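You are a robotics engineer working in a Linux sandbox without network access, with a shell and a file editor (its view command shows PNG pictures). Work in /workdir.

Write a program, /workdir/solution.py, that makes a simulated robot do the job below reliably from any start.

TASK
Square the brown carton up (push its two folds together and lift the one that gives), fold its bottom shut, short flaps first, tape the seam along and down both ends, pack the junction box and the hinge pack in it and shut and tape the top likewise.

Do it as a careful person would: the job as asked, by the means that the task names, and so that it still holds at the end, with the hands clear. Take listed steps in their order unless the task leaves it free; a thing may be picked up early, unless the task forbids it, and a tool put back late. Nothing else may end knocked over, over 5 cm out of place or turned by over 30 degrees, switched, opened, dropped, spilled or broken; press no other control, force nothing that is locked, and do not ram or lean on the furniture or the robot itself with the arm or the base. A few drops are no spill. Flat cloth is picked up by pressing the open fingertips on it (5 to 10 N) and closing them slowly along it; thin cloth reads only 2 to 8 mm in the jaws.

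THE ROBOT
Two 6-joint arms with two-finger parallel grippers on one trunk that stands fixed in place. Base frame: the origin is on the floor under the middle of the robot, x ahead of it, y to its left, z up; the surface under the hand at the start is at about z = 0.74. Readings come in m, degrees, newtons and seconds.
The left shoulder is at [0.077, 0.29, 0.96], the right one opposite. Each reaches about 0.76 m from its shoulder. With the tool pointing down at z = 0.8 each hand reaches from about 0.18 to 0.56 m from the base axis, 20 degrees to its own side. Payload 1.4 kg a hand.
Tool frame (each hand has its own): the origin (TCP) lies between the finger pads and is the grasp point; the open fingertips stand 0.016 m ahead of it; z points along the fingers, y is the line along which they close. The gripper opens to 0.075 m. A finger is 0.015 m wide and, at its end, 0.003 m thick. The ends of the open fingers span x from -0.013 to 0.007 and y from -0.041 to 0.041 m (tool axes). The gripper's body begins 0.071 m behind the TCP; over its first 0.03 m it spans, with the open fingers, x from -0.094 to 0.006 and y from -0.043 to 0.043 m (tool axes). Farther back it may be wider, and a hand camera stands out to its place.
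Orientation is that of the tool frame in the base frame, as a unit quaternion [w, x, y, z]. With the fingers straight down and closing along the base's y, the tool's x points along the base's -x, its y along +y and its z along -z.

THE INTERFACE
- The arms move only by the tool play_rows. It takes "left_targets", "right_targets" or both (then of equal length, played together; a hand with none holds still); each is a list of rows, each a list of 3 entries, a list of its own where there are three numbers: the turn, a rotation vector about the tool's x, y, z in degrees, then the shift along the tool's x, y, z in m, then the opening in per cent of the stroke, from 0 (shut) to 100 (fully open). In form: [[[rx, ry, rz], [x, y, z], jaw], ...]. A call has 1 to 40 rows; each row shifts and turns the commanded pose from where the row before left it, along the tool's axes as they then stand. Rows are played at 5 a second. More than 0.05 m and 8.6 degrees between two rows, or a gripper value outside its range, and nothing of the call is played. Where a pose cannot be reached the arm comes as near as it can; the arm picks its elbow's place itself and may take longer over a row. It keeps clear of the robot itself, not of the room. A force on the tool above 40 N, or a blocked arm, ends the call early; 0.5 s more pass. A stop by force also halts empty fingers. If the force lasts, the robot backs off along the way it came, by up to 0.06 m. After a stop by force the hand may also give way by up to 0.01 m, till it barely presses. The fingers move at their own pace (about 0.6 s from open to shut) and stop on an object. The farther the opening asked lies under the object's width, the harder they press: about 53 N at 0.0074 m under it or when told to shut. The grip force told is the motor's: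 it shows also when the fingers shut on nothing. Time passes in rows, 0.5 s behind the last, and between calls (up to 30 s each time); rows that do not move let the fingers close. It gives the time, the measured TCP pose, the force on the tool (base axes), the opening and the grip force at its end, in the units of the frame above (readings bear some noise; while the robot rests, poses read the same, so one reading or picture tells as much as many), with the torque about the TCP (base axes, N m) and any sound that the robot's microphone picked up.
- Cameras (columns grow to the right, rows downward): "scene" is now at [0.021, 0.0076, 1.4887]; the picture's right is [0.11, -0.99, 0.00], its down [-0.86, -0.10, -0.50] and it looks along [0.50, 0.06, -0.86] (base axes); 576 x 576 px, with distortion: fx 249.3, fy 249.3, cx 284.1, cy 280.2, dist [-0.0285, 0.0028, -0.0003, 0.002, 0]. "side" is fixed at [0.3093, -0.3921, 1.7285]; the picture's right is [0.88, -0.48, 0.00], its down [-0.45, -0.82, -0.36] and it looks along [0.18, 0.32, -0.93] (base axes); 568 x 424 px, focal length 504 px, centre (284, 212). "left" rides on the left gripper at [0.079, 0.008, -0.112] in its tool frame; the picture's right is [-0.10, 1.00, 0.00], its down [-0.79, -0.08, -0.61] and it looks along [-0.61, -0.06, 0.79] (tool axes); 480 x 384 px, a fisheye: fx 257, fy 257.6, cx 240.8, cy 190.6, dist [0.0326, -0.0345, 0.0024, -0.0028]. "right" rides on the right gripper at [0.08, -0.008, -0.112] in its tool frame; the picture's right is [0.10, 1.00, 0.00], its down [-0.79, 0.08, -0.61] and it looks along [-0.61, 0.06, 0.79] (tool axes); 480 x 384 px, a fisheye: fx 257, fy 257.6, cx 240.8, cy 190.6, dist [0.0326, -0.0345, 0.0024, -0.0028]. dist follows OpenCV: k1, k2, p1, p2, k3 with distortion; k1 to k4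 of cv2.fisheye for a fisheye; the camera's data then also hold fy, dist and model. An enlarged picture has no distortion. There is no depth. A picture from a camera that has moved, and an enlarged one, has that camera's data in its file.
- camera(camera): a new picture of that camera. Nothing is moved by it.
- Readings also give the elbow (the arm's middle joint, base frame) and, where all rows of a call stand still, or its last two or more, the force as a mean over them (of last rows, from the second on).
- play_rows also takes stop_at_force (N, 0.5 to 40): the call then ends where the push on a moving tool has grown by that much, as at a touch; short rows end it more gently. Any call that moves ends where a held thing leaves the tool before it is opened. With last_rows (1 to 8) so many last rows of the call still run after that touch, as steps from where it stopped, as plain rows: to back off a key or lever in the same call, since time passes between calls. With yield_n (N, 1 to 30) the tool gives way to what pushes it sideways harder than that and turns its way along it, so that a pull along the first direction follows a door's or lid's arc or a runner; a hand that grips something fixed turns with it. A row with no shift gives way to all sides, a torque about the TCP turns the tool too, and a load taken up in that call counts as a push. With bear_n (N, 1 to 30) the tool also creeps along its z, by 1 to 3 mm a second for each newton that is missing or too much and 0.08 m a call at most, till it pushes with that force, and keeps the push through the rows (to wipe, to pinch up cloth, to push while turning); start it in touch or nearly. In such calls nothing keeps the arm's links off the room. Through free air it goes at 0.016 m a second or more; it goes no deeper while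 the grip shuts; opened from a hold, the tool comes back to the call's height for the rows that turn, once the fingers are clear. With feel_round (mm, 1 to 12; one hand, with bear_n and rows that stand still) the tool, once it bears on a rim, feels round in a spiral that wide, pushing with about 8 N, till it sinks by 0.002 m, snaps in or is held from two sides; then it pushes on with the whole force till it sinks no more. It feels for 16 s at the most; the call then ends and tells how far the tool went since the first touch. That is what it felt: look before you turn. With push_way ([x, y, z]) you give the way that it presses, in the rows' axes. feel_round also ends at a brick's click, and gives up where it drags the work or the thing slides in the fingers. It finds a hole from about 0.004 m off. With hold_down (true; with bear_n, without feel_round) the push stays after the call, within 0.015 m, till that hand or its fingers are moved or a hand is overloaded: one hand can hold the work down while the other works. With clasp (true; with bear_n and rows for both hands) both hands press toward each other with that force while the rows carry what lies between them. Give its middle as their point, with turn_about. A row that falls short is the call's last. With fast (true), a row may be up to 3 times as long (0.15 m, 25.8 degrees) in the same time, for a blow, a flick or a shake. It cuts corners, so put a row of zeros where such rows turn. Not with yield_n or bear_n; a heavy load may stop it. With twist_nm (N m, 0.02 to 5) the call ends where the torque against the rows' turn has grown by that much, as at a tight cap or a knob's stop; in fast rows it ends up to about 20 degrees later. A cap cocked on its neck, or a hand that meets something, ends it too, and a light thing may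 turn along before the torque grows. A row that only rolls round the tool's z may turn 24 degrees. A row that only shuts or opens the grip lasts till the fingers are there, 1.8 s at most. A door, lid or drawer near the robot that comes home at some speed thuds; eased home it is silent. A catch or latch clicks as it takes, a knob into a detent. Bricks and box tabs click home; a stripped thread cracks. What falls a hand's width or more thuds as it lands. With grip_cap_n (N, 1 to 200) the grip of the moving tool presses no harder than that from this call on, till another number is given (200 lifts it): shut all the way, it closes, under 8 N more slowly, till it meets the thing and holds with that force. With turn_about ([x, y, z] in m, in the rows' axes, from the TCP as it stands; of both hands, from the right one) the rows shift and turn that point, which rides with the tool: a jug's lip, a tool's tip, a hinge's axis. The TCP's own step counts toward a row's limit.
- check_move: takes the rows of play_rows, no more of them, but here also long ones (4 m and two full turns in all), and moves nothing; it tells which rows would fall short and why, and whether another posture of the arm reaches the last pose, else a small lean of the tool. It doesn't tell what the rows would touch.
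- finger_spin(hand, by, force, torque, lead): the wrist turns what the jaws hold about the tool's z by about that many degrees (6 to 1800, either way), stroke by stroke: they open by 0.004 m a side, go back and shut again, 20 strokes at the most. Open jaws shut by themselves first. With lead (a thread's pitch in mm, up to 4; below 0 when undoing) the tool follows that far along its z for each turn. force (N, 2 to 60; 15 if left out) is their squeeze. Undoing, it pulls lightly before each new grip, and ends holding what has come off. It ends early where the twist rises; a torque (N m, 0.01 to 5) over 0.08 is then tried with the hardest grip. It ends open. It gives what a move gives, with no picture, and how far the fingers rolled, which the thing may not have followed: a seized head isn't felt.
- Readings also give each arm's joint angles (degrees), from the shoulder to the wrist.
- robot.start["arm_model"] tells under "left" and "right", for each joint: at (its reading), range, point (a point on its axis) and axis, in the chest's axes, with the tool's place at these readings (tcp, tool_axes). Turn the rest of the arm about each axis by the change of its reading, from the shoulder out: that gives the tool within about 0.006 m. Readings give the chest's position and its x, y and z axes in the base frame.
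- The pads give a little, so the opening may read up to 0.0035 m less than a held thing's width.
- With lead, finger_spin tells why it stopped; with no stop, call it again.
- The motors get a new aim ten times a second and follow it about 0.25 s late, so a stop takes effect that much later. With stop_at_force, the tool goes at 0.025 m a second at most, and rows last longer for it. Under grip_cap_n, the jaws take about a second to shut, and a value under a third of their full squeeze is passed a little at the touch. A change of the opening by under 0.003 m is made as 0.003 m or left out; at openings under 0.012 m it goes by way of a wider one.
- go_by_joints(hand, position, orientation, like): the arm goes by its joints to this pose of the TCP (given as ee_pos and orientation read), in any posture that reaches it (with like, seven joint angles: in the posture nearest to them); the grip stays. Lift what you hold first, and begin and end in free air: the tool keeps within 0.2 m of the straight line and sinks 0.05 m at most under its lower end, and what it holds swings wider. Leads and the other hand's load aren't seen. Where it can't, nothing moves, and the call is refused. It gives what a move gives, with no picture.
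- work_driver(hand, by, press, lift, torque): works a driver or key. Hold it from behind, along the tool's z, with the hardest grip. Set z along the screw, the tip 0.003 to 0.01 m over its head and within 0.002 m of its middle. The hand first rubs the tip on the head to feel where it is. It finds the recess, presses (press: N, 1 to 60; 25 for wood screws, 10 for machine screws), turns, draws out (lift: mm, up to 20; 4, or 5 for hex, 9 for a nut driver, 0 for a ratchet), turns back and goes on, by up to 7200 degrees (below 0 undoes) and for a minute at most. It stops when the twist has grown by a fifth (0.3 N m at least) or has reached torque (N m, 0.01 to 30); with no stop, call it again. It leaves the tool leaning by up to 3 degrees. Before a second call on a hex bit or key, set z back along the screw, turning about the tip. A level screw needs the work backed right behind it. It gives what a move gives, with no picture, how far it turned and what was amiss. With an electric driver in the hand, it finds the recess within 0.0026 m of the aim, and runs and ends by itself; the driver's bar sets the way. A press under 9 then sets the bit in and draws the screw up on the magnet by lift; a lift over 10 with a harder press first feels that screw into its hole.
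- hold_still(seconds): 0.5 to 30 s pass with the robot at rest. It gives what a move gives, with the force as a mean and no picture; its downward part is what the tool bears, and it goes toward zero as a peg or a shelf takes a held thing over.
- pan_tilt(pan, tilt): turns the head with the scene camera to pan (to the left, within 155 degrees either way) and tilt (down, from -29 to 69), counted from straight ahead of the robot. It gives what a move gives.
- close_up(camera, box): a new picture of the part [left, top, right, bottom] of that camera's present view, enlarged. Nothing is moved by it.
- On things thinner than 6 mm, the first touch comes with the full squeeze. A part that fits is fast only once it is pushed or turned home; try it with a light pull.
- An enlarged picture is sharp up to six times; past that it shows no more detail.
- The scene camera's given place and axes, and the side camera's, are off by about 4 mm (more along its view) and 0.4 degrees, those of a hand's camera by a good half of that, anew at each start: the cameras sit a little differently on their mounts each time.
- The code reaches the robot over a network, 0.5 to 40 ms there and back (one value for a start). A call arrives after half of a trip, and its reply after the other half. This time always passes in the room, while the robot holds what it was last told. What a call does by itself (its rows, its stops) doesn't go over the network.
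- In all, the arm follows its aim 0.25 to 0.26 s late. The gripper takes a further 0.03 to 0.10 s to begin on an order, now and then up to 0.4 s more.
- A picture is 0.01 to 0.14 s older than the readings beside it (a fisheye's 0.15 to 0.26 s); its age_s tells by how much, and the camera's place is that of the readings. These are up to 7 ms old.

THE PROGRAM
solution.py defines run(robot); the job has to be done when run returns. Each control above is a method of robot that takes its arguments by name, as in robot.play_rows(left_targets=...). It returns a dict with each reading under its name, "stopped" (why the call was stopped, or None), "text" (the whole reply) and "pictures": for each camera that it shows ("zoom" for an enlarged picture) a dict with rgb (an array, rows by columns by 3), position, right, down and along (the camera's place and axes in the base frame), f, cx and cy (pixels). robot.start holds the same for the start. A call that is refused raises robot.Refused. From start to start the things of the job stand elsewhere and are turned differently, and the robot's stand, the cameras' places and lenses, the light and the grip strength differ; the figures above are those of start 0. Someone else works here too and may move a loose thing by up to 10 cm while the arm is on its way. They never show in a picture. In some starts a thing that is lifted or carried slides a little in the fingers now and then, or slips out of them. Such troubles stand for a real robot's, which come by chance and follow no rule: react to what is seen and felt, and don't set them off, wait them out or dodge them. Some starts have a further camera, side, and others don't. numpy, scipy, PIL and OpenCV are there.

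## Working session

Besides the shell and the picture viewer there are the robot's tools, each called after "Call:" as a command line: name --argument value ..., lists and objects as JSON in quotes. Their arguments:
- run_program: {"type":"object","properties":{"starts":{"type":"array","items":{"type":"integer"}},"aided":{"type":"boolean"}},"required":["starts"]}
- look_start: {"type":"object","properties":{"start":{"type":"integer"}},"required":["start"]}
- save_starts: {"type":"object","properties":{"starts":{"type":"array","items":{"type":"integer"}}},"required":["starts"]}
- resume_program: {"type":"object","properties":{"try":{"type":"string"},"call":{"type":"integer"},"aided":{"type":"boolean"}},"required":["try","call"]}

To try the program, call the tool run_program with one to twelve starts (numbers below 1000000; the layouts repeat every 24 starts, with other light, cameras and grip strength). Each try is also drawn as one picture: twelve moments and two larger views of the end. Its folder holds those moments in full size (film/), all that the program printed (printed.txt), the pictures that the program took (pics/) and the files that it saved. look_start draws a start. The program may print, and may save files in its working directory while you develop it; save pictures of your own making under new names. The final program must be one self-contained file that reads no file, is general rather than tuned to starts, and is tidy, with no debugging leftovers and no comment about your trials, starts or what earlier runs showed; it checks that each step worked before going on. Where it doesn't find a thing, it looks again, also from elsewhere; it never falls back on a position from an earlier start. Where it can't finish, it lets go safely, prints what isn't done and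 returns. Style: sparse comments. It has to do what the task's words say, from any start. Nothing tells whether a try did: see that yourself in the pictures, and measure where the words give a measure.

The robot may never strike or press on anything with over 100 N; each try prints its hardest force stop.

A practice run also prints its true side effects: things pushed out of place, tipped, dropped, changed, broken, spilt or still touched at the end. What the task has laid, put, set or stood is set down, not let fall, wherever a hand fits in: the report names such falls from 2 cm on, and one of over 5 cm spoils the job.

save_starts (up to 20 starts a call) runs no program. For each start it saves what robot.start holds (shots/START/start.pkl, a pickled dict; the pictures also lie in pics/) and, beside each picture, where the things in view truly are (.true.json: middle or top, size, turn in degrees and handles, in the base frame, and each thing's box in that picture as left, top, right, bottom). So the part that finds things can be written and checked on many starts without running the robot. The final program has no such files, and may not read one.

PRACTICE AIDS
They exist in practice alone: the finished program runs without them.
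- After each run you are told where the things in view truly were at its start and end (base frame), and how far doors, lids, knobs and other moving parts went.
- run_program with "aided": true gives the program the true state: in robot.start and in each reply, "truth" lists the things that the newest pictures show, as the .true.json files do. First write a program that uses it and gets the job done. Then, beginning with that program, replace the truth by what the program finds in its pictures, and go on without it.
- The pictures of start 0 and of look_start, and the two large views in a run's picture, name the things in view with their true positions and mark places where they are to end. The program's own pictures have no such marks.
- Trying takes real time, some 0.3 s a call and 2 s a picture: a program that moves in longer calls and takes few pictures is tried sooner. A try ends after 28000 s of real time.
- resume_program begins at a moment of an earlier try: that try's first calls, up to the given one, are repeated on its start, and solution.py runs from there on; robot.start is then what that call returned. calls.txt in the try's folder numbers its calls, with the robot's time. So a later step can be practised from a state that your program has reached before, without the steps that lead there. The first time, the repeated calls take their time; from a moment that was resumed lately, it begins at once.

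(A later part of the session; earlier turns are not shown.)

Call:
run_program --starts '[187,189,137,138,134,131]' --aided true

```text
start 187: the program ran to its end; ended at 1103 s after 630 calls; force stops 0; side effects: none; picture: runs/147_start187/film.png
truly, at the start (base frame, m): brown carton middle [0.398, -0.022, 0.739], turned -95.0 degrees; junction box middle [0.356, 0.209, 0.758], turned -91.0 degrees; brown carton inside top [0.359, -0.019, 0.811], turned -95.0 degrees; hinge pack middle [0.478, 0.175, 0.754], turned 53.0 degrees; red tape gun middle [0.489, -0.459, 0.766], turned 30.0 degrees; brown carton left bottom flap middle [0.323, 0.014, 0.746], turned to 0.0 degrees (shut 90.0, open 0.0); brown carton left wall middle [0.401, 0.008, 0.746], turned to 2.0 degrees (shut 90.0, open 0.0); brown carton left top flap middle [0.478, 0.002, 0.746], turned to 0.0 degrees (shut 90.0, open 0.0); brown carton front bottom flap middle [0.317, -0.016, 0.739], turned to 0.0 degrees (shut 90.0, open 0.0); brown carton front top flap middle [0.479, -0.029, 0.739], turned to 0.0 degrees (shut 90.0, open 0.0); brown carton right wall middle [0.385, -0.192, 0.742], turned to 2.0 degrees (shut 90.0, open 0.0); brown carton right bottom flap middle [0.308, -0.186, 0.742], turned to -0.0 degrees (shut 90.0, open 0.0); brown carton right top flap middle [0.462, -0.198, 0.742], turned to -0.0 degrees (shut 90.0, open 0.0); brown carton back wall middle [0.387, -0.162, 0.748], turned to 178.0 degrees (shut 90.0, open 0.0); brown carton back bottom flap middle [0.306, -0.155, 0.748], turned to 0.0 degrees (shut 90.0, open 0.0); brown carton back top flap middle [0.468, -0.168, 0.748], turned to 0.0 degrees (shut 90.0, open 0.0)
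truly, at the end (base frame, m): brown carton middle [0.389, -0.022, 0.785], turned 81.0 degrees; junction box middle [0.416, -0.067, 0.766], turned 81.0 degrees; brown carton inside top [0.46, -0.033, 0.745], turned 81.0 degrees; hinge pack middle [0.488, -0.079, 0.762], turned 83.0 degrees
truly, parts that move: brown carton left bottom flap turns from 90 (shut) to 0 (open) degrees: 0 at the start, 0 to 98.6 on the way, 89.7 at the end; brown carton left wall turns from 90 (shut) to 0 (open) degrees: 2 at the start, 2 to 135 on the way, 88.7 at the end; brown carton left top flap turns from 90 (shut) to 0 (open) degrees: 0 at the start, -2.1 to 93 on the way, 90 at the end; brown carton front bottom flap turns from 90 (shut) to 0 (open) degrees: 0 at the start, 0 to 90.3 on the way, 90 at the end; brown carton front top flap turns from 90 (shut) to 0 (open) degrees: 0 at the start, -3.8 to 90.4 on the way, 90.3 at the end; brown carton right wall turns from 90 (shut) to 0 (open) degrees: 2 at the start, 2 to 135 on the way, 88.7 at the end; brown carton right bottom flap turns from 90 (shut) to 0 (open) degrees: -0 at the start, -0.1 to 152 on the way, 89.7 at the end; brown carton right top flap turns from 90 (shut) to 0 (open) degrees: -0 at the start, -0 to 151.6 on the way, 90 at the end

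start 189: the program ran to its end; ended at 1097 s after 641 calls; force stops 0; side effects: none; picture: runs/147_start189/film.png
truly, at the start (base frame, m): brown carton middle [0.468, -0.126, 0.738], turned -122.0 degrees; junction box middle [0.389, 0.088, 0.757], turned 1.0 degrees; brown carton inside top [0.434, -0.105, 0.81], turned -122.0 degrees; hinge pack middle [0.529, 0.103, 0.753], turned 95.0 degrees; brown carton back bottom flap middle [0.324, -0.201, 0.747], turned to 0.0 degrees (shut 90.0, open 0.0); brown carton right bottom flap middle [0.312, -0.229, 0.741], turned to -0.0 degrees (shut 90.0, open 0.0); brown carton back wall middle [0.393, -0.244, 0.747], turned to 178.0 degrees (shut 90.0, open 0.0); brown carton back top flap middle [0.462, -0.287, 0.747], turned to 0.0 degrees (shut 90.0, open 0.0); brown carton front bottom flap middle [0.399, -0.082, 0.738], turned to 0.0 degrees (shut 90.0, open 0.0); brown carton left bottom flap middle [0.418, -0.059, 0.745], turned to 0.0 degrees (shut 90.0, open 0.0); brown carton left wall middle [0.484, -0.1, 0.745], turned to 2.0 degrees (shut 90.0, open 0.0); brown carton front top flap middle [0.537, -0.169, 0.738], turned to 0.0 degrees (shut 90.0, open 0.0); brown carton left top flap middle [0.549, -0.141, 0.745], turned to 0.0 degrees (shut 90.0, open 0.0); leaflet middle [0.721, -0.146, 0.869], turned -93.0 degrees; red tape gun middle [0.495, -0.563, 0.765], turned -24.0 degrees
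truly, at the end (base frame, m): brown carton middle [0.385, -0.001, 0.784], turned 64.0 degrees; junction box middle [0.401, -0.048, 0.765], turned 63.0 degrees; brown carton inside top [0.45, -0.032, 0.744], turned 64.0 degrees; hinge pack middle [0.476, -0.081, 0.76], turned -116.0 degrees
truly, parts that move: brown carton back bottom flap turns from 90 (shut) to 0 (open) degrees: 0 at the start, -30 to 90.4 on the way, 90 at the end; brown carton right bottom flap turns from 90 (shut) to 0 (open) degrees: -0 at the start, -0 to 153.9 on the way, 89.7 at the end; brown carton back wall turns from 90 (shut) to 0 (open) degrees: 178 at the start, 45 to 178 on the way, 91.4 at the end; brown carton back top flap turns from 90 (shut) to 0 (open) degrees: 0 at the start, -2.5 to 90.4 on the way, 90.3 at the end; brown carton front bottom flap turns from 90 (shut) to 0 (open) degrees: 0 at the start, -0.3 to 90.4 on the way, 90 at the end; brown carton left bottom flap turns from 90 (shut) to 0 (open) degrees: 0 at the start, 0 to 101.4 on the way, 89.7 at the end; brown carton left wall turns from 90 (shut) to 0 (open) degrees: 2 at the start, 2 to 135 on the way, 88.6 at the end; brown carton front top flap turns from 90 (shut) to 0 (open) degrees: 0 at the start, -3.4 to 90.4 on the way, 90.3 at the end

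start 137: the program ran to its end; ended at 1009 s after 581 calls; force stops 0; side effects: none; picture: runs/147_start137/film.png
truly, at the start (base frame, m): brown carton middle [0.496, -0.148, 0.743], turned -88.0 degrees; junction box middle [0.432, 0.146, 0.762], turned 65.0 degrees; brown carton inside top [0.456, -0.15, 0.815], turned -88.0 degrees; hinge pack middle [0.571, 0.169, 0.758], turned 31.0 degrees; brown carton front bottom flap middle [0.414, -0.151, 0.743], turned to 0.0 degrees (shut 90.0, open 0.0); brown carton left bottom flap middle [0.417, -0.121, 0.749], turned to 0.0 degrees (shut 90.0, open 0.0); brown carton back bottom flap middle [0.419, -0.291, 0.752], turned to 0.0 degrees (shut 90.0, open 0.0); brown carton left wall middle [0.495, -0.118, 0.749], turned to 2.0 degrees (shut 90.0, open 0.0); brown carton back wall middle [0.5, -0.288, 0.752], turned to 178.0 degrees (shut 90.0, open 0.0); brown carton left top flap middle [0.572, -0.116, 0.749], turned to 0.0 degrees (shut 90.0, open 0.0); brown carton front top flap middle [0.577, -0.146, 0.743], turned to 0.0 degrees (shut 90.0, open 0.0); brown carton back top flap middle [0.581, -0.286, 0.752], turned to 0.0 degrees (shut 90.0, open 0.0); leaflet middle [0.714, -0.131, 0.874], turned -85.0 degrees; red tape gun middle [0.497, -0.504, 0.77], turned 24.0 degrees
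truly, at the end (base frame, m): brown carton middle [0.359, -0.04, 0.789], turned 65.0 degrees; junction box middle [0.38, -0.079, 0.769], turned -116.0 degrees; brown carton inside top [0.424, -0.071, 0.749], turned 65.0 degrees; hinge pack middle [0.436, -0.116, 0.765], turned 64.0 degrees
truly, parts that move: brown carton front bottom flap turns from 90 (shut) to 0 (open) degrees: 0 at the start, -0.3 to 90.3 on the way, 90 at the end; brown carton left bottom flap turns from 90 (shut) to 0 (open) degrees: 0 at the start, 0 to 97.4 on the way, 89.7 at the end; brown carton back bottom flap turns from 90 (shut) to 0 (open) degrees: 0 at the start, -34.1 to 90.4 on the way, 90 at the end; brown carton left wall turns from 90 (shut) to 0 (open) degrees: 2 at the start, 2 to 135 on the way, 88.5 at the end; brown carton back wall turns from 90 (shut) to 0 (open) degrees: 178 at the start, 45 to 178 on the way, 91.5 at the end; brown carton left top flap turns from 90 (shut) to 0 (open) degrees: 0 at the start, -3.2 to 101.1 on the way, 90 at the end; brown carton front top flap turns from 90 (shut) to 0 (open) degrees: 0 at the start, -5.6 to 90.4 on the way, 90.3 at the end; brown carton back top flap turns from 90 (shut) to 0 (open) degrees: 0 at the start, -3.3 to 90.3 on the way, 90.3 at the end

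start 138: the program ran to its end; ended at 1056 s after 609 calls; force stops 0; side effects: none; picture: runs/147_start138/film.png
truly, at the start (base frame, m): brown carton middle [0.348, -0.097, 0.748], turned -71.0 degrees; junction box middle [0.33, 0.09, 0.767], turned 3.0 degrees; brown carton inside top [0.311, -0.11, 0.819], turned -71.0 degrees; hinge pack middle [0.479, 0.093, 0.763], turned 113.0 degrees; brown carton back wall middle [0.393, -0.23, 0.756], turned to 178.0 degrees (shut 90.0, open 0.0); brown carton back bottom flap middle [0.316, -0.256, 0.756], turned to 0.0 degrees (shut 90.0, open 0.0); brown carton back top flap middle [0.47, -0.203, 0.756], turned to 0.0 degrees (shut 90.0, open 0.0); brown carton front bottom flap middle [0.271, -0.124, 0.748], turned to 0.0 degrees (shut 90.0, open 0.0); brown carton left wall middle [0.338, -0.069, 0.754], turned to 2.0 degrees (shut 90.0, open 0.0); brown carton left bottom flap middle [0.265, -0.094, 0.754], turned to 0.0 degrees (shut 90.0, open 0.0); brown carton front top flap middle [0.425, -0.071, 0.748], turned to 0.0 degrees (shut 90.0, open 0.0); brown carton left top flap middle [0.412, -0.044, 0.754], turned to 0.0 degrees (shut 90.0, open 0.0); leaflet middle [0.656, -0.202, 0.878], turned -95.0 degrees; red tape gun middle [0.315, -0.486, 0.775], turned 1.0 degrees
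truly, at the end (base frame, m): brown carton middle [0.357, 0.008, 0.793], turned 63.0 degrees; junction box middle [0.377, -0.023, 0.773], turned 64.0 degrees; brown carton inside top [0.42, -0.025, 0.754], turned 63.0 degrees; hinge pack middle [0.438, -0.061, 0.77], turned -113.0 degrees; red tape gun middle [0.326, -0.495, 0.775], turned 1.0 degrees
truly, parts that move: brown carton back wall turns from 90 (shut) to 0 (open) degrees: 178 at the start, 45 to 178 on the way, 92.8 at the end; brown carton back bottom flap turns from 90 (shut) to 0 (open) degrees: 0 at the start, -30.4 to 90.3 on the way, 90 at the end; brown carton back top flap turns from 90 (shut) to 0 (open) degrees: 0 at the start, -15.8 to 90.4 on the way, 90.3 at the end; brown carton front bottom flap turns from 90 (shut) to 0 (open) degrees: 0 at the start, -0.7 to 90.4 on the way, 90 at the end; brown carton left wall turns from 90 (shut) to 0 (open) degrees: 2 at the start, 2 to 135 on the way, 87.2 at the end; brown carton left bottom flap turns from 90 (shut) to 0 (open) degrees: 0 at the start, 0 to 102.2 on the way, 89.7 at the end; brown carton front top flap turns from 90 (shut) to 0 (open) degrees: 0 at the start, -1.2 to 90.4 on the way, 90.3 at the end; brown carton left top flap turns from 90 (shut) to 0 (open) degrees: 0 at the start, -4.5 to 108.4 on the way, 90 at the end

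start 134: the program ran to its end; ended at 1076 s after 613 calls; force stops 0; side effects: none; picture: runs/147_start134/film.png
truly, at the start (base frame, m): brown carton middle [0.482, -0.132, 0.75], turned -112.0 degrees; junction box middle [0.366, 0.198, 0.77], turned -108.0 degrees; brown carton inside top [0.445, -0.116, 0.822], turned -112.0 degrees; hinge pack middle [0.489, 0.199, 0.766], turned 26.0 degrees; brown carton right bottom flap middle [0.345, -0.259, 0.753], turned to -0.0 degrees (shut 90.0, open 0.0); brown carton back bottom flap middle [0.353, -0.23, 0.759], turned to 0.0 degrees (shut 90.0, open 0.0); brown carton back wall middle [0.428, -0.261, 0.759], turned to 178.0 degrees (shut 90.0, open 0.0); red tape gun middle [0.524, -0.459, 0.778], turned 20.0 degrees; brown carton back top flap middle [0.504, -0.292, 0.759], turned to 0.0 degrees (shut 90.0, open 0.0); brown carton front bottom flap middle [0.407, -0.1, 0.75], turned to 0.0 degrees (shut 90.0, open 0.0)
truly, at the end (base frame, m): brown carton middle [0.381, -0.041, 0.796], turned 67.0 degrees; junction box middle [0.401, -0.086, 0.777], turned 65.0 degrees; brown carton inside top [0.447, -0.069, 0.756], turned 67.0 degrees; hinge pack middle [0.469, -0.122, 0.773], turned 70.0 degrees
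truly, parts that move: brown carton right bottom flap turns from 90 (shut) to 0 (open) degrees: -0 at the start, -0 to 153.4 on the way, 89.7 at the end; brown carton back bottom flap turns from 90 (shut) to 0 (open) degrees: 0 at the start, -37.4 to 90.4 on the way, 90 at the end; brown carton back wall turns from 90 (shut) to 0 (open) degrees: 178 at the start, 45 to 178 on the way, 91.4 at the end; brown carton back top flap turns from 90 (shut) to 0 (open) degrees: 0 at the start, -11.1 to 90.4 on the way, 90.3 at the end; brown carton front bottom flap turns from 90 (shut) to 0 (open) degrees: 0 at the start, -0.3 to 90.4 on the way, 90 at the end; brown carton front top flap turns from 90 (shut) to 0 (open) degrees: 0 at the start, -4.5 to 90.4 on the way, 90.3 at the end; brown carton left wall turns from 90 (shut) to 0 (open) degrees: 2 at the start, 2 to 135 on the way, 88.6 at the end; brown carton left bottom flap turns from 90 (shut) to 0 (open) degrees: 0 at the start, 0 to 99.5 on the way, 89.7 at the end

start 131: the program ran to its end; ended at 1145 s after 658 calls; force stops 0; side effects: none; picture: runs/147_start131/film.png
truly, at the start (base frame, m): brown carton middle [0.356, -0.25, 0.741], turned -115.0 degrees; junction box middle [0.441, 0.071, 0.76], turned -9.0 degrees; brown carton inside top [0.32, -0.233, 0.812], turned -115.0 degrees; hinge pack middle [0.548, 0.014, 0.756], turned 42.0 degrees; brown carton back top flap middle [0.37, -0.411, 0.749], turned to 0.0 degrees (shut 90.0, open 0.0); brown carton back wall middle [0.297, -0.377, 0.749], turned to 178.0 degrees (shut 90.0, open 0.0); brown carton front top flap middle [0.43, -0.285, 0.741], turned to 0.0 degrees (shut 90.0, open 0.0); brown carton left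 top flap middle [0.439, -0.256, 0.747], turned to 0.0 degrees (shut 90.0, open 0.0); brown carton left wall middle [0.369, -0.223, 0.747], turned to 2.0 degrees (shut 90.0, open 0.0); brown carton back bottom flap middle [0.223, -0.342, 0.749], turned to 0.0 degrees (shut 90.0, open 0.0); brown carton front bottom flap middle [0.283, -0.216, 0.741], turned to 0.0 degrees (shut 90.0, open 0.0); brown carton left bottom flap middle [0.299, -0.19, 0.747], turned to 0.0 degrees (shut 90.0, open 0.0); red tape gun middle [0.371, -0.604, 0.768], turned -24.0 degrees; leaflet middle [0.698, -0.281, 0.872], turned -107.0 degrees
truly, at the end (base frame, m): brown carton middle [0.379, -0.025, 0.786], turned 81.0 degrees; junction box middle [0.407, -0.067, 0.767], turned 81.0 degrees; brown carton inside top [0.45, -0.037, 0.747], turned 81.0 degrees; hinge pack middle [0.488, -0.066, 0.762], turned 83.0 degrees; red tape gun middle [0.377, -0.616, 0.768], turned -25.0 degrees
truly, parts that move: brown carton back top flap turns from 90 (shut) to 0 (open) degrees: 0 at the start, -10.2 to 90.4 on the way, 90.3 at the end; brown carton back wall turns from 90 (shut) to 0 (open) degrees: 178 at the start, 45 to 178 on the way, 91.2 at the end; brown carton front top flap turns from 90 (shut) to 0 (open) degrees: 0 at the start, -2.2 to 90.4 on the way, 90.3 at the end; brown carton left top flap turns from 90 (shut) to 0 (open) degrees: 0 at the start, -3.5 to 105.5 on the way, 90 at the end; brown carton left wall turns from 90 (shut) to 0 (open) degrees: 2 at the start, 2 to 135 on the way, 88.8 at the end; brown carton back bottom flap turns from 90 (shut) to 0 (open) degrees: 0 at the start, -41.4 to 90.4 on the way, 90 at the end; brown carton front bottom flap turns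 from 90 (shut) to 0 (open) degrees: 0 at the start, -0.3 to 90.4 on the way, 90 at the end; brown carton left bottom flap turns from 90 (shut) to 0 (open) degrees: 0 at the start, -0.4 to 102.3 on the way, 89.7 at the end
```

```bash
cd /workdir; for d in runs/147_*; do echo == $d; grep -aE "DONE|HALT|!!|^tab|tab " $d/out.txt | cut -c1-140 | sed 's/.*tab/tab/' | tr '\n' ';'; echo; done; cat tools/ends.py; ls runs/147_start187
```

```text
== runs/147_start131
DONE find the things 43 50;!! stopped stopped in row 2 (right hand): the held thing left the tool; the commanded pose is now the measured one;!! recover stopped in row 2 (right hand):;DONE square the carton 153 270;(8 15 17 | 5 -14 8)<12,9>(8 12 19 | 4 -9 8)*rip <-0,1>(-11 13 4 | 3 -8 0)<0,3>(-13 12 4 | 0 -7 -3)<0,1>(-5 12 6 | -5 -7 1)*rip <0,0>(9 14 7 ;(5 15 20 | 5 -14 7)<14,8>(6 13 16 | 4 -8 6)*rip <-1,2>(-12 13 2 | 4 -7 -3)*rip <0,2>(-15 12 3 | 0 -7 -4)*rip <-0,2>(-9 13 5 | -5 -6 2)*rip <;DONE shut and tape the bottom 361 604;!! route left 2.5 -1;!! again carton 0.8439828;!! again carton 0.79634374;DONE turn the carton over 402 699;DONE pack the goods 440 778;(8 18 13 | 5 -11 5)<14,5>(10 11 15 | 4 -8 7)*rip <-1,1>(-13 12 3 | 2 -7 -2)<-1,3>(-16 13 1 | -1 -7 -4)<0,1>(-6 13 5 | -4 -6 2)*rip <0,-0>(8 ;!! att right 0.37;!! again carton 0.8310925;(8 17 15 | 4 -10 7)<14,6>(9 12 13 | 4 -8 7)*rip <-1,1>(-13 12 0 | 2 -7 -2)*rip <-1,3>(-17 13 0 | -1 -7 -5)*rip <-0,1>(-6 12 5 | -5 -6 0)*rip;DONE shut and tape the top 655 1138;
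== runs/147_start134
DONE find the things 43 50;DONE square the carton 111 196;(3 12 1 | 6 -12 4)<8,-5>(4 12 -3 | 5 -3 3)*rip <-1,2>(-12 11 -1 | 3 -3 -1)<-0,2>(-16 12 -3 | -2 -2 -5)<-0,0>(-6 12 0 | -5 -2 -1)*rip <-0,0>(;!! route left 3.3 -1;(2 11 1 | 5 -12 3)<7,-4>(3 11 -2 | 4 -4 2)*rip <-1,1>(-12 11 2 | 3 -3 -1)*rip <0,2>(-17 12 -2 | -1 -2 -4)*rip <-0,0>(-6 13 0 | -4 -2 -1)*rip;DONE shut and tape the bottom 327 554;!! route left 2.8 -1;DONE turn the carton over 360 634;DONE pack the goods 398 714;(3 14 5 | 4 -13 4)*rip <10,-1>(5 12 2 | 3 -5 1)*rip <-1,1>(-13 12 1 | 1 -4 -1)<1,3>(-14 11 -1 | -2 -4 -5)<0,1>(-4 11 2 | -5 -3 0)*rip <-0,-0;!! route right 3.8 -2;(4 13 -4 | 3 -12 1)<9,-7>(1 12 -4 | 1 -4 1)*rip <-1,0>(-12 11 -1 | 0 -4 -3)*rip <-0,3>(-16 12 -3 | -3 -3 -6)<1,1>(-2 12 0 | -3 -3 -2)*rip <-;DONE shut and tape the top 610 1069;
== runs/147_start137
DONE find the things 43 50;DONE square the carton 96 171;(3 15 5 | 6 -14 2)<10,1>(7 12 2 | 6 -7 2)*rip <-1,2>(-12 12 3 | 2 -7 1)<-0,3>(-16 12 2 | -2 -6 -1)<0,0>(-5 13 4 | -4 -5 2)*rip <0,-0>(10 12 ;(10 16 -1 | 6 -14 3)<13,-5>(13 11 0 | 7 -10 4)<-1,3>(-12 13 2 | 3 -9 -1)*rip <1,2>(-12 12 0 | 0 -11 -2)<0,1>(-4 11 0 | -5 -8 -1)*rip <0,-0>(;DONE shut and tape the bottom 306 513;DONE turn the carton over 336 586;DONE pack the goods 374 666;!! route left 3.1 -1;(8 16 5 | 7 -12 5)<12,-1>(7 12 4 | 4 -7 5)*rip <-1,2>(-13 12 3 | 2 -6 -2)<1,3>(-16 12 0 | -3 -5 -5)<-1,1>(-5 12 2 | -5 -5 -1)*rip <-0,-0>(10;!! route left 3.0 -2;!! route right 3.2 -1;(6 19 -4 | 5 -11 1)<12,-5>(9 12 -3 | 6 -8 2)*rip <-1,1>(-10 12 -1 | 3 -8 -2)<0,2>(-14 11 -2 | -1 -7 -4)<-0,1>(-1 11 -2 | -2 -7 -1)*rip <-0,-;DONE shut and tape the top 578 1002;
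== runs/147_start138
DONE find the things 43 50;DONE square the carton 111 191;(-12 12 -3 | 0 -7 1)*rip <-3,-3>(-12 11 -1 | -1 2 0)<0,-0>(-12 11 0 | 0 3 -1)<1,1>(-15 11 1 | -3 4 -2)<-0,1>(-5 11 1 | -5 4 0)*rip <1,0>(14 ;(-6 13 12 | 2 -9 3)*rip <5,4>(-6 11 8 | -1 0 2)*rip <-0,0>(-15 11 4 | 0 0 1)<0,3>(-18 11 2 | -3 2 -3)*rip <-0,1>(-9 13 3 | -6 2 0)*rip <-0,-;DONE shut and tape the bottom 318 525;!! route left 3.7 -2;DONE turn the carton over 351 606;DONE pack the goods 389 685;!! route left 2.5 0;(3 13 13 | 5 -10 5)*rip <8,4>(2 11 8 | 2 -2 2)*rip <-1,1>(-16 11 0 | -2 -1 -4)<1,3>(-15 12 1 | -4 1 -5)<1,0>(-4 12 4 | -5 1 0)*rip <-0,-0>(1;!! again carton 0.84707844;*rip (-3 12 4 | 3 -8 3)<3,-2>(-5 11 0 | 0 1 1)*rip <-0,2>(-15 12 1 | -2 1 -3)<2,2>(-13 12 0 | -2 3 -4)*rip <1,0>(-3 13 0 | -3 3 -3)<-0,-0>(1;DONE shut and tape the top 606 1048;
== runs/147_start187
DONE find the things 43 51;DONE square the carton 111 195;!! stopped stopped in row 6 (right hand): the held thing left the tool; the commanded pose is now the measured one;!! recover stopped in row 6 (right hand):;(5 16 5 | 4 -15 1)<13,5>(8 12 5 | 5 -9 2)<-1,1>(-8 12 -3 | 7 -9 -1)<1,2>(-15 12 -5 | -1 -8 -3)<-0,1>(-8 11 -1 | -6 -7 1)*rip <-1,-0>(8 12 2 ;(7 13 12 | 6 -15 3)<12,7>(8 13 8 | 7 -8 2)*rip <-1,1>(-12 11 -1 | 3 -7 -1)*rip <0,2>(-16 12 -2 | 0 -7 -3)<-1,0>(-7 12 2 | -6 -6 2)*rip <0,0>;DONE shut and tape the bottom 345 581;!! route left 3.3 -1;DONE turn the carton over 378 661;DONE pack the goods 416 741;!! again carton 0.7834218;(-3 13 6 | 2 -8 4)<4,1>(-5 12 2 | 2 -1 1)*rip <-0,-0>(-13 12 -1 | 2 -1 -2)<1,1>(-18 12 -3 | -2 -2 -4)<-2,1>(-6 10 -1 | -5 -1 -2)*rip <-0,1>(;!! att left 0.23;(7 21 13 | 8 -8 0)*rip <12,9>(8 12 15 | 5 -8 5)*rip <-1,1>(-17 12 1 | -1 -8 0)<-1,3>(-18 11 1 | -3 -7 -4)*rip <0,1>(-5 13 4 | -2 -7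 1)*rip <;DONE shut and tape the top 627 1096;
== runs/147_start189
DONE find the things 43 49;*thud !! stopped stopped in row 6 (left hand): the held thing left the tool; the commanded pose is now the measured one;!! recover stopped in row 6 (left hand): ;DONE square the carton 126 218;(4 13 -16 | 4 -13 3)<11,-21>(4 12 -17 | 2 -5 3)*rip <-1,1>(-11 12 0 | 3 -5 -1)<1,2>(-15 11 0 | -3 -3 -5)<-1,0>(-2 12 2 | -3 -2 0)*rip <0,0>(;!! stopped stopped in row 8 (right hand): the held thing left the tool; the commanded pose is now the measured one;!! recover stopped in row 8 (right hand):;(6 13 -23 | 5 -12 2)<9,-30>(6 11 -24 | 3 -3 4)*rip <-0,1>(-7 12 1 | 4 -3 -2)<2,1>(-8 11 1 | -1 -5 -4)<0,1>(-2 12 0 | -5 0 -3)*rip <0,-0>(11 ;DONE shut and tape the bottom 367 604;DONE turn the carton over 397 675;DONE pack the goods 435 755;(5 13 -20 | 6 -10 5)<9,-28>(6 11 -23 | 2 -2 3)*rip <-1,1>(-10 11 -2 | 1 0 -6)<1,1>(-12 12 -3 | -2 -1 -7)*rip <0,-0>(-1 11 -1 | -4 1 -4)<-0,-;!! route left 4.4 -1;!! route right 3.1 0;(0 13 -19 | 5 -11 6)<3,-27>(-1 12 -24 | 1 -3 1)*rip <1,0>(-7 11 -6 | 2 -1 -7)<2,1>(-8 12 -4 | 0 0 -8)<-0,-0>(2 12 -1 | -2 0 -4)*rip <0,1>(14;DONE shut and tape the top 638 1090;
import sys, glob, re, cv2, numpy as np, os
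ims=[]
for d in sorted(glob.glob(f'/workdir/runs/{sys.argv[1]}_start*')):
    z=sorted(glob.glob(d+'/pics/*zoom*.png')+glob.glob(d+'/pics/*zoom*.jpg'),key=lambda f:int(re.match(r'\d+',os.path.basename(f)).group()))
    im=cv2.resize(cv2.imread(z[-1]),(440,440)); cv2.putText(im,d.split('start')[1],(5,25),0,0.8,(0,0,255),2); ims.append(im)
    print(d, open(d+'/printed.txt').read().strip()[:200])
while len(ims)%4: ims.append(ims[0]*0)
cv2.imwrite('/workdir/v/a.png',np.vstack([np.hstack(ims[i:i+4]) for i in range(0,len(ims),4)]))
calls.txt
film
film.png
in394.png
in413.png
log.pkl
out.txt
pics
printed.txt
roll0219.pkl
roll0222.pkl
roll0224.pkl
roll0226.pkl
roll0228.pkl
roll0230.pkl
roll0232.pkl
roll0234.pkl
roll0236.pkl
roll0238.pkl
roll0298.pkl
roll0301.pkl
roll0303.pkl
roll0305.pkl
roll0307.pkl
roll0309.pkl
roll0311.pkl
roll0313.pkl
roll0315.pkl
roll0317.pkl
roll0493.pkl
roll0496.pkl
roll0498.pkl
roll0500.pkl
roll0502.pkl
roll0504.pkl
roll0506.pkl
roll0508.pkl
roll0510.pkl
roll0512.pkl
roll0580.pkl
roll0583.pkl
roll0585.pkl
roll0587.pkl
roll0589.pkl
roll0591.pkl
roll0593.pkl
roll0595.pkl
roll0597.pkl
roll0599.pkl
see044.pkl
see075.pkl
see080.pkl
see081.pkl
see103.pkl
see104.pkl
see111.pkl
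see122.pkl
see123.pkl
see124.pkl
see140.pkl
see150.pkl
see158.pkl
see168.pkl
see176.pkl
see192.pkl
see195.pkl
see196.pkl
see197.pkl
see202.pkl
see266.pkl
see269.pkl
see272.pkl
see275.pkl
see276.pkl
see281.pkl
see345.pkl
see348.pkl
see353.pkl
see356.pkl
see367.pkl
see378.pkl
see380.pkl
see396.pkl
see399.pkl
see415.pkl
see417.pkl
see424.pkl
see440.pkl
see450.pkl
see458.pkl
see468.pkl
see476.pkl
see540.pkl
see543.pkl
see546.pkl
see549.pkl
see554.pkl
see557.pkl
see558.pkl
see563.pkl
see627.pkl
see629.pkl
solution.py
```

```bash
cd /workdir && for d in runs/147_*; do echo == $d $(grep -ao "snap" $d/out.txt | wc -l) $(grep -ao "tab [0-9]*" $d/out.txt | tr '\n' ' '); done; python3 tools/ends.py 147; df -h . | tail -1
```

```text
== runs/147_start131 6 tab 5 tab 3 tab 6 tab 5
== runs/147_start134 6 tab 4 tab 4 tab 5 tab 5
== runs/147_start137 6 tab 4 tab 4 tab 4 tab 6
== runs/147_start138 6 tab 4 tab 4 tab 5 tab 5
== runs/147_start187 6 tab 4 tab 4 tab 5 tab 5
== runs/147_start189 6 tab 4 tab 4 tab 5 tab 4
/workdir/runs/147_start131 
/workdir/runs/147_start134 
/workdir/runs/147_start137 
/workdir/runs/147_start138 
/workdir/runs/147_start187 
/workdir/runs/147_start189 
/dev/vda        252G   24G   58G  29% /
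```

View /workdir/v/a.png

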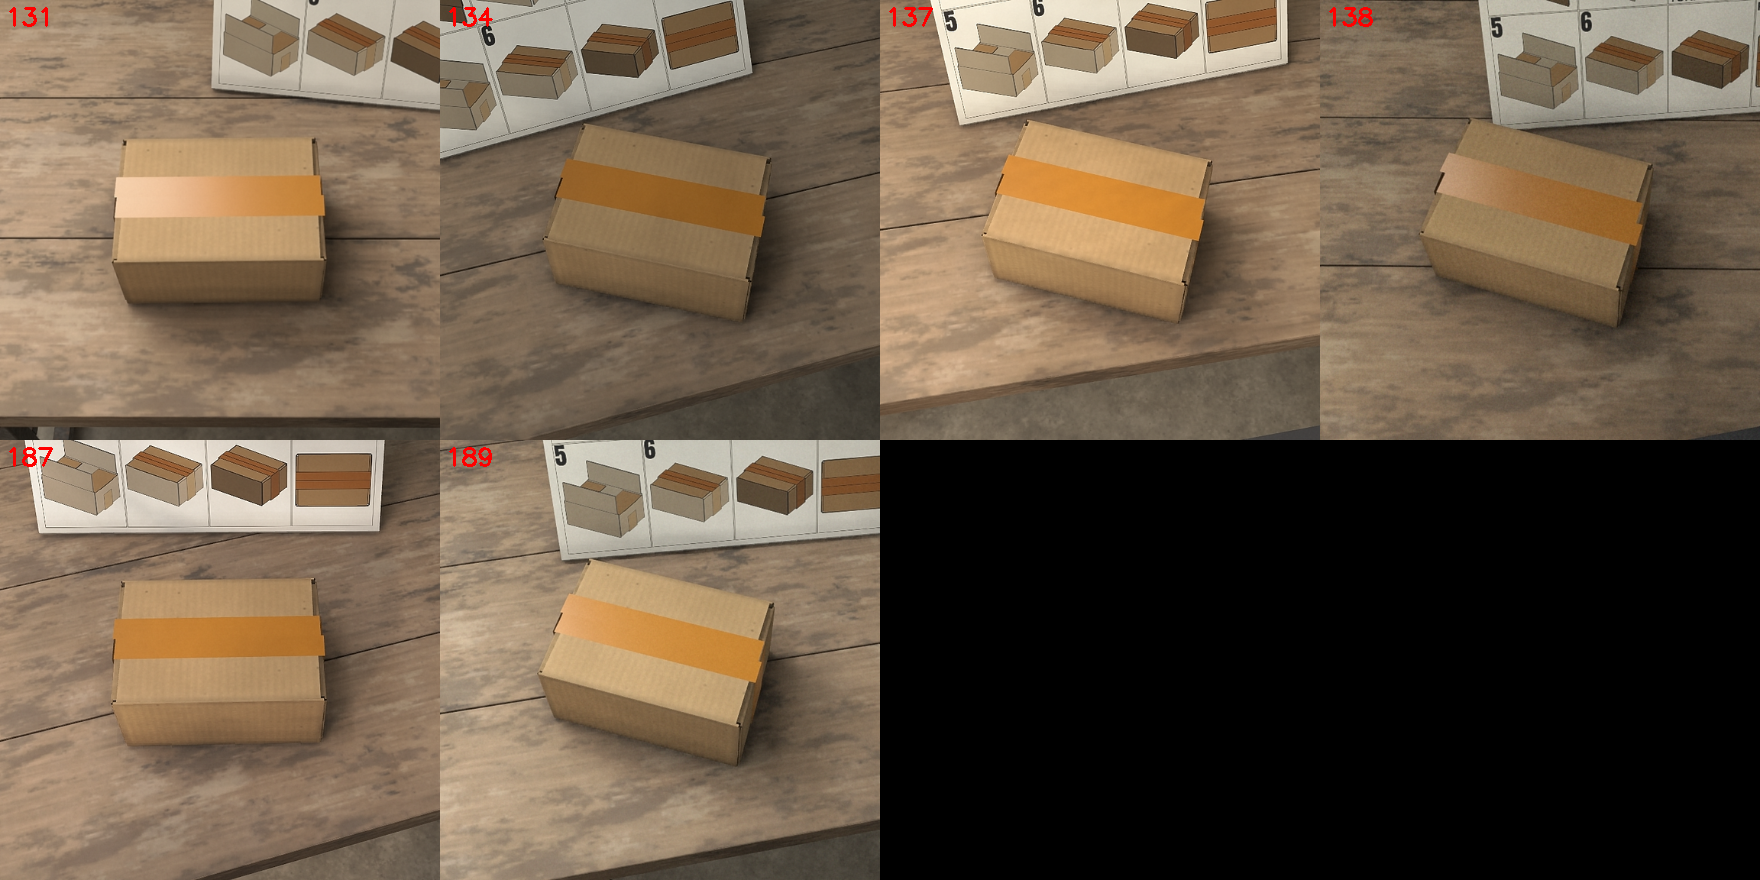

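```bash
cd /workdir && cp -r src src_bak_147 && python3 tools/final.py && cp solution.py final_148.py && wc solution.py && grep -n "print(\|open(\|pickle\|truth" solution.py
```

```text
1964 lines; (120, 141) (140, 41) (160, 0) (180, 0) semicolons []
undefined set()
unknown attrs set()
  1963  13556 103099 solution.py
1267:    def crack_open(self):
1329:                self.crack_open()
1957:        print(f"Stopped because {why}. Not done: {', '.join(name for name, _ in steps)}.")
```

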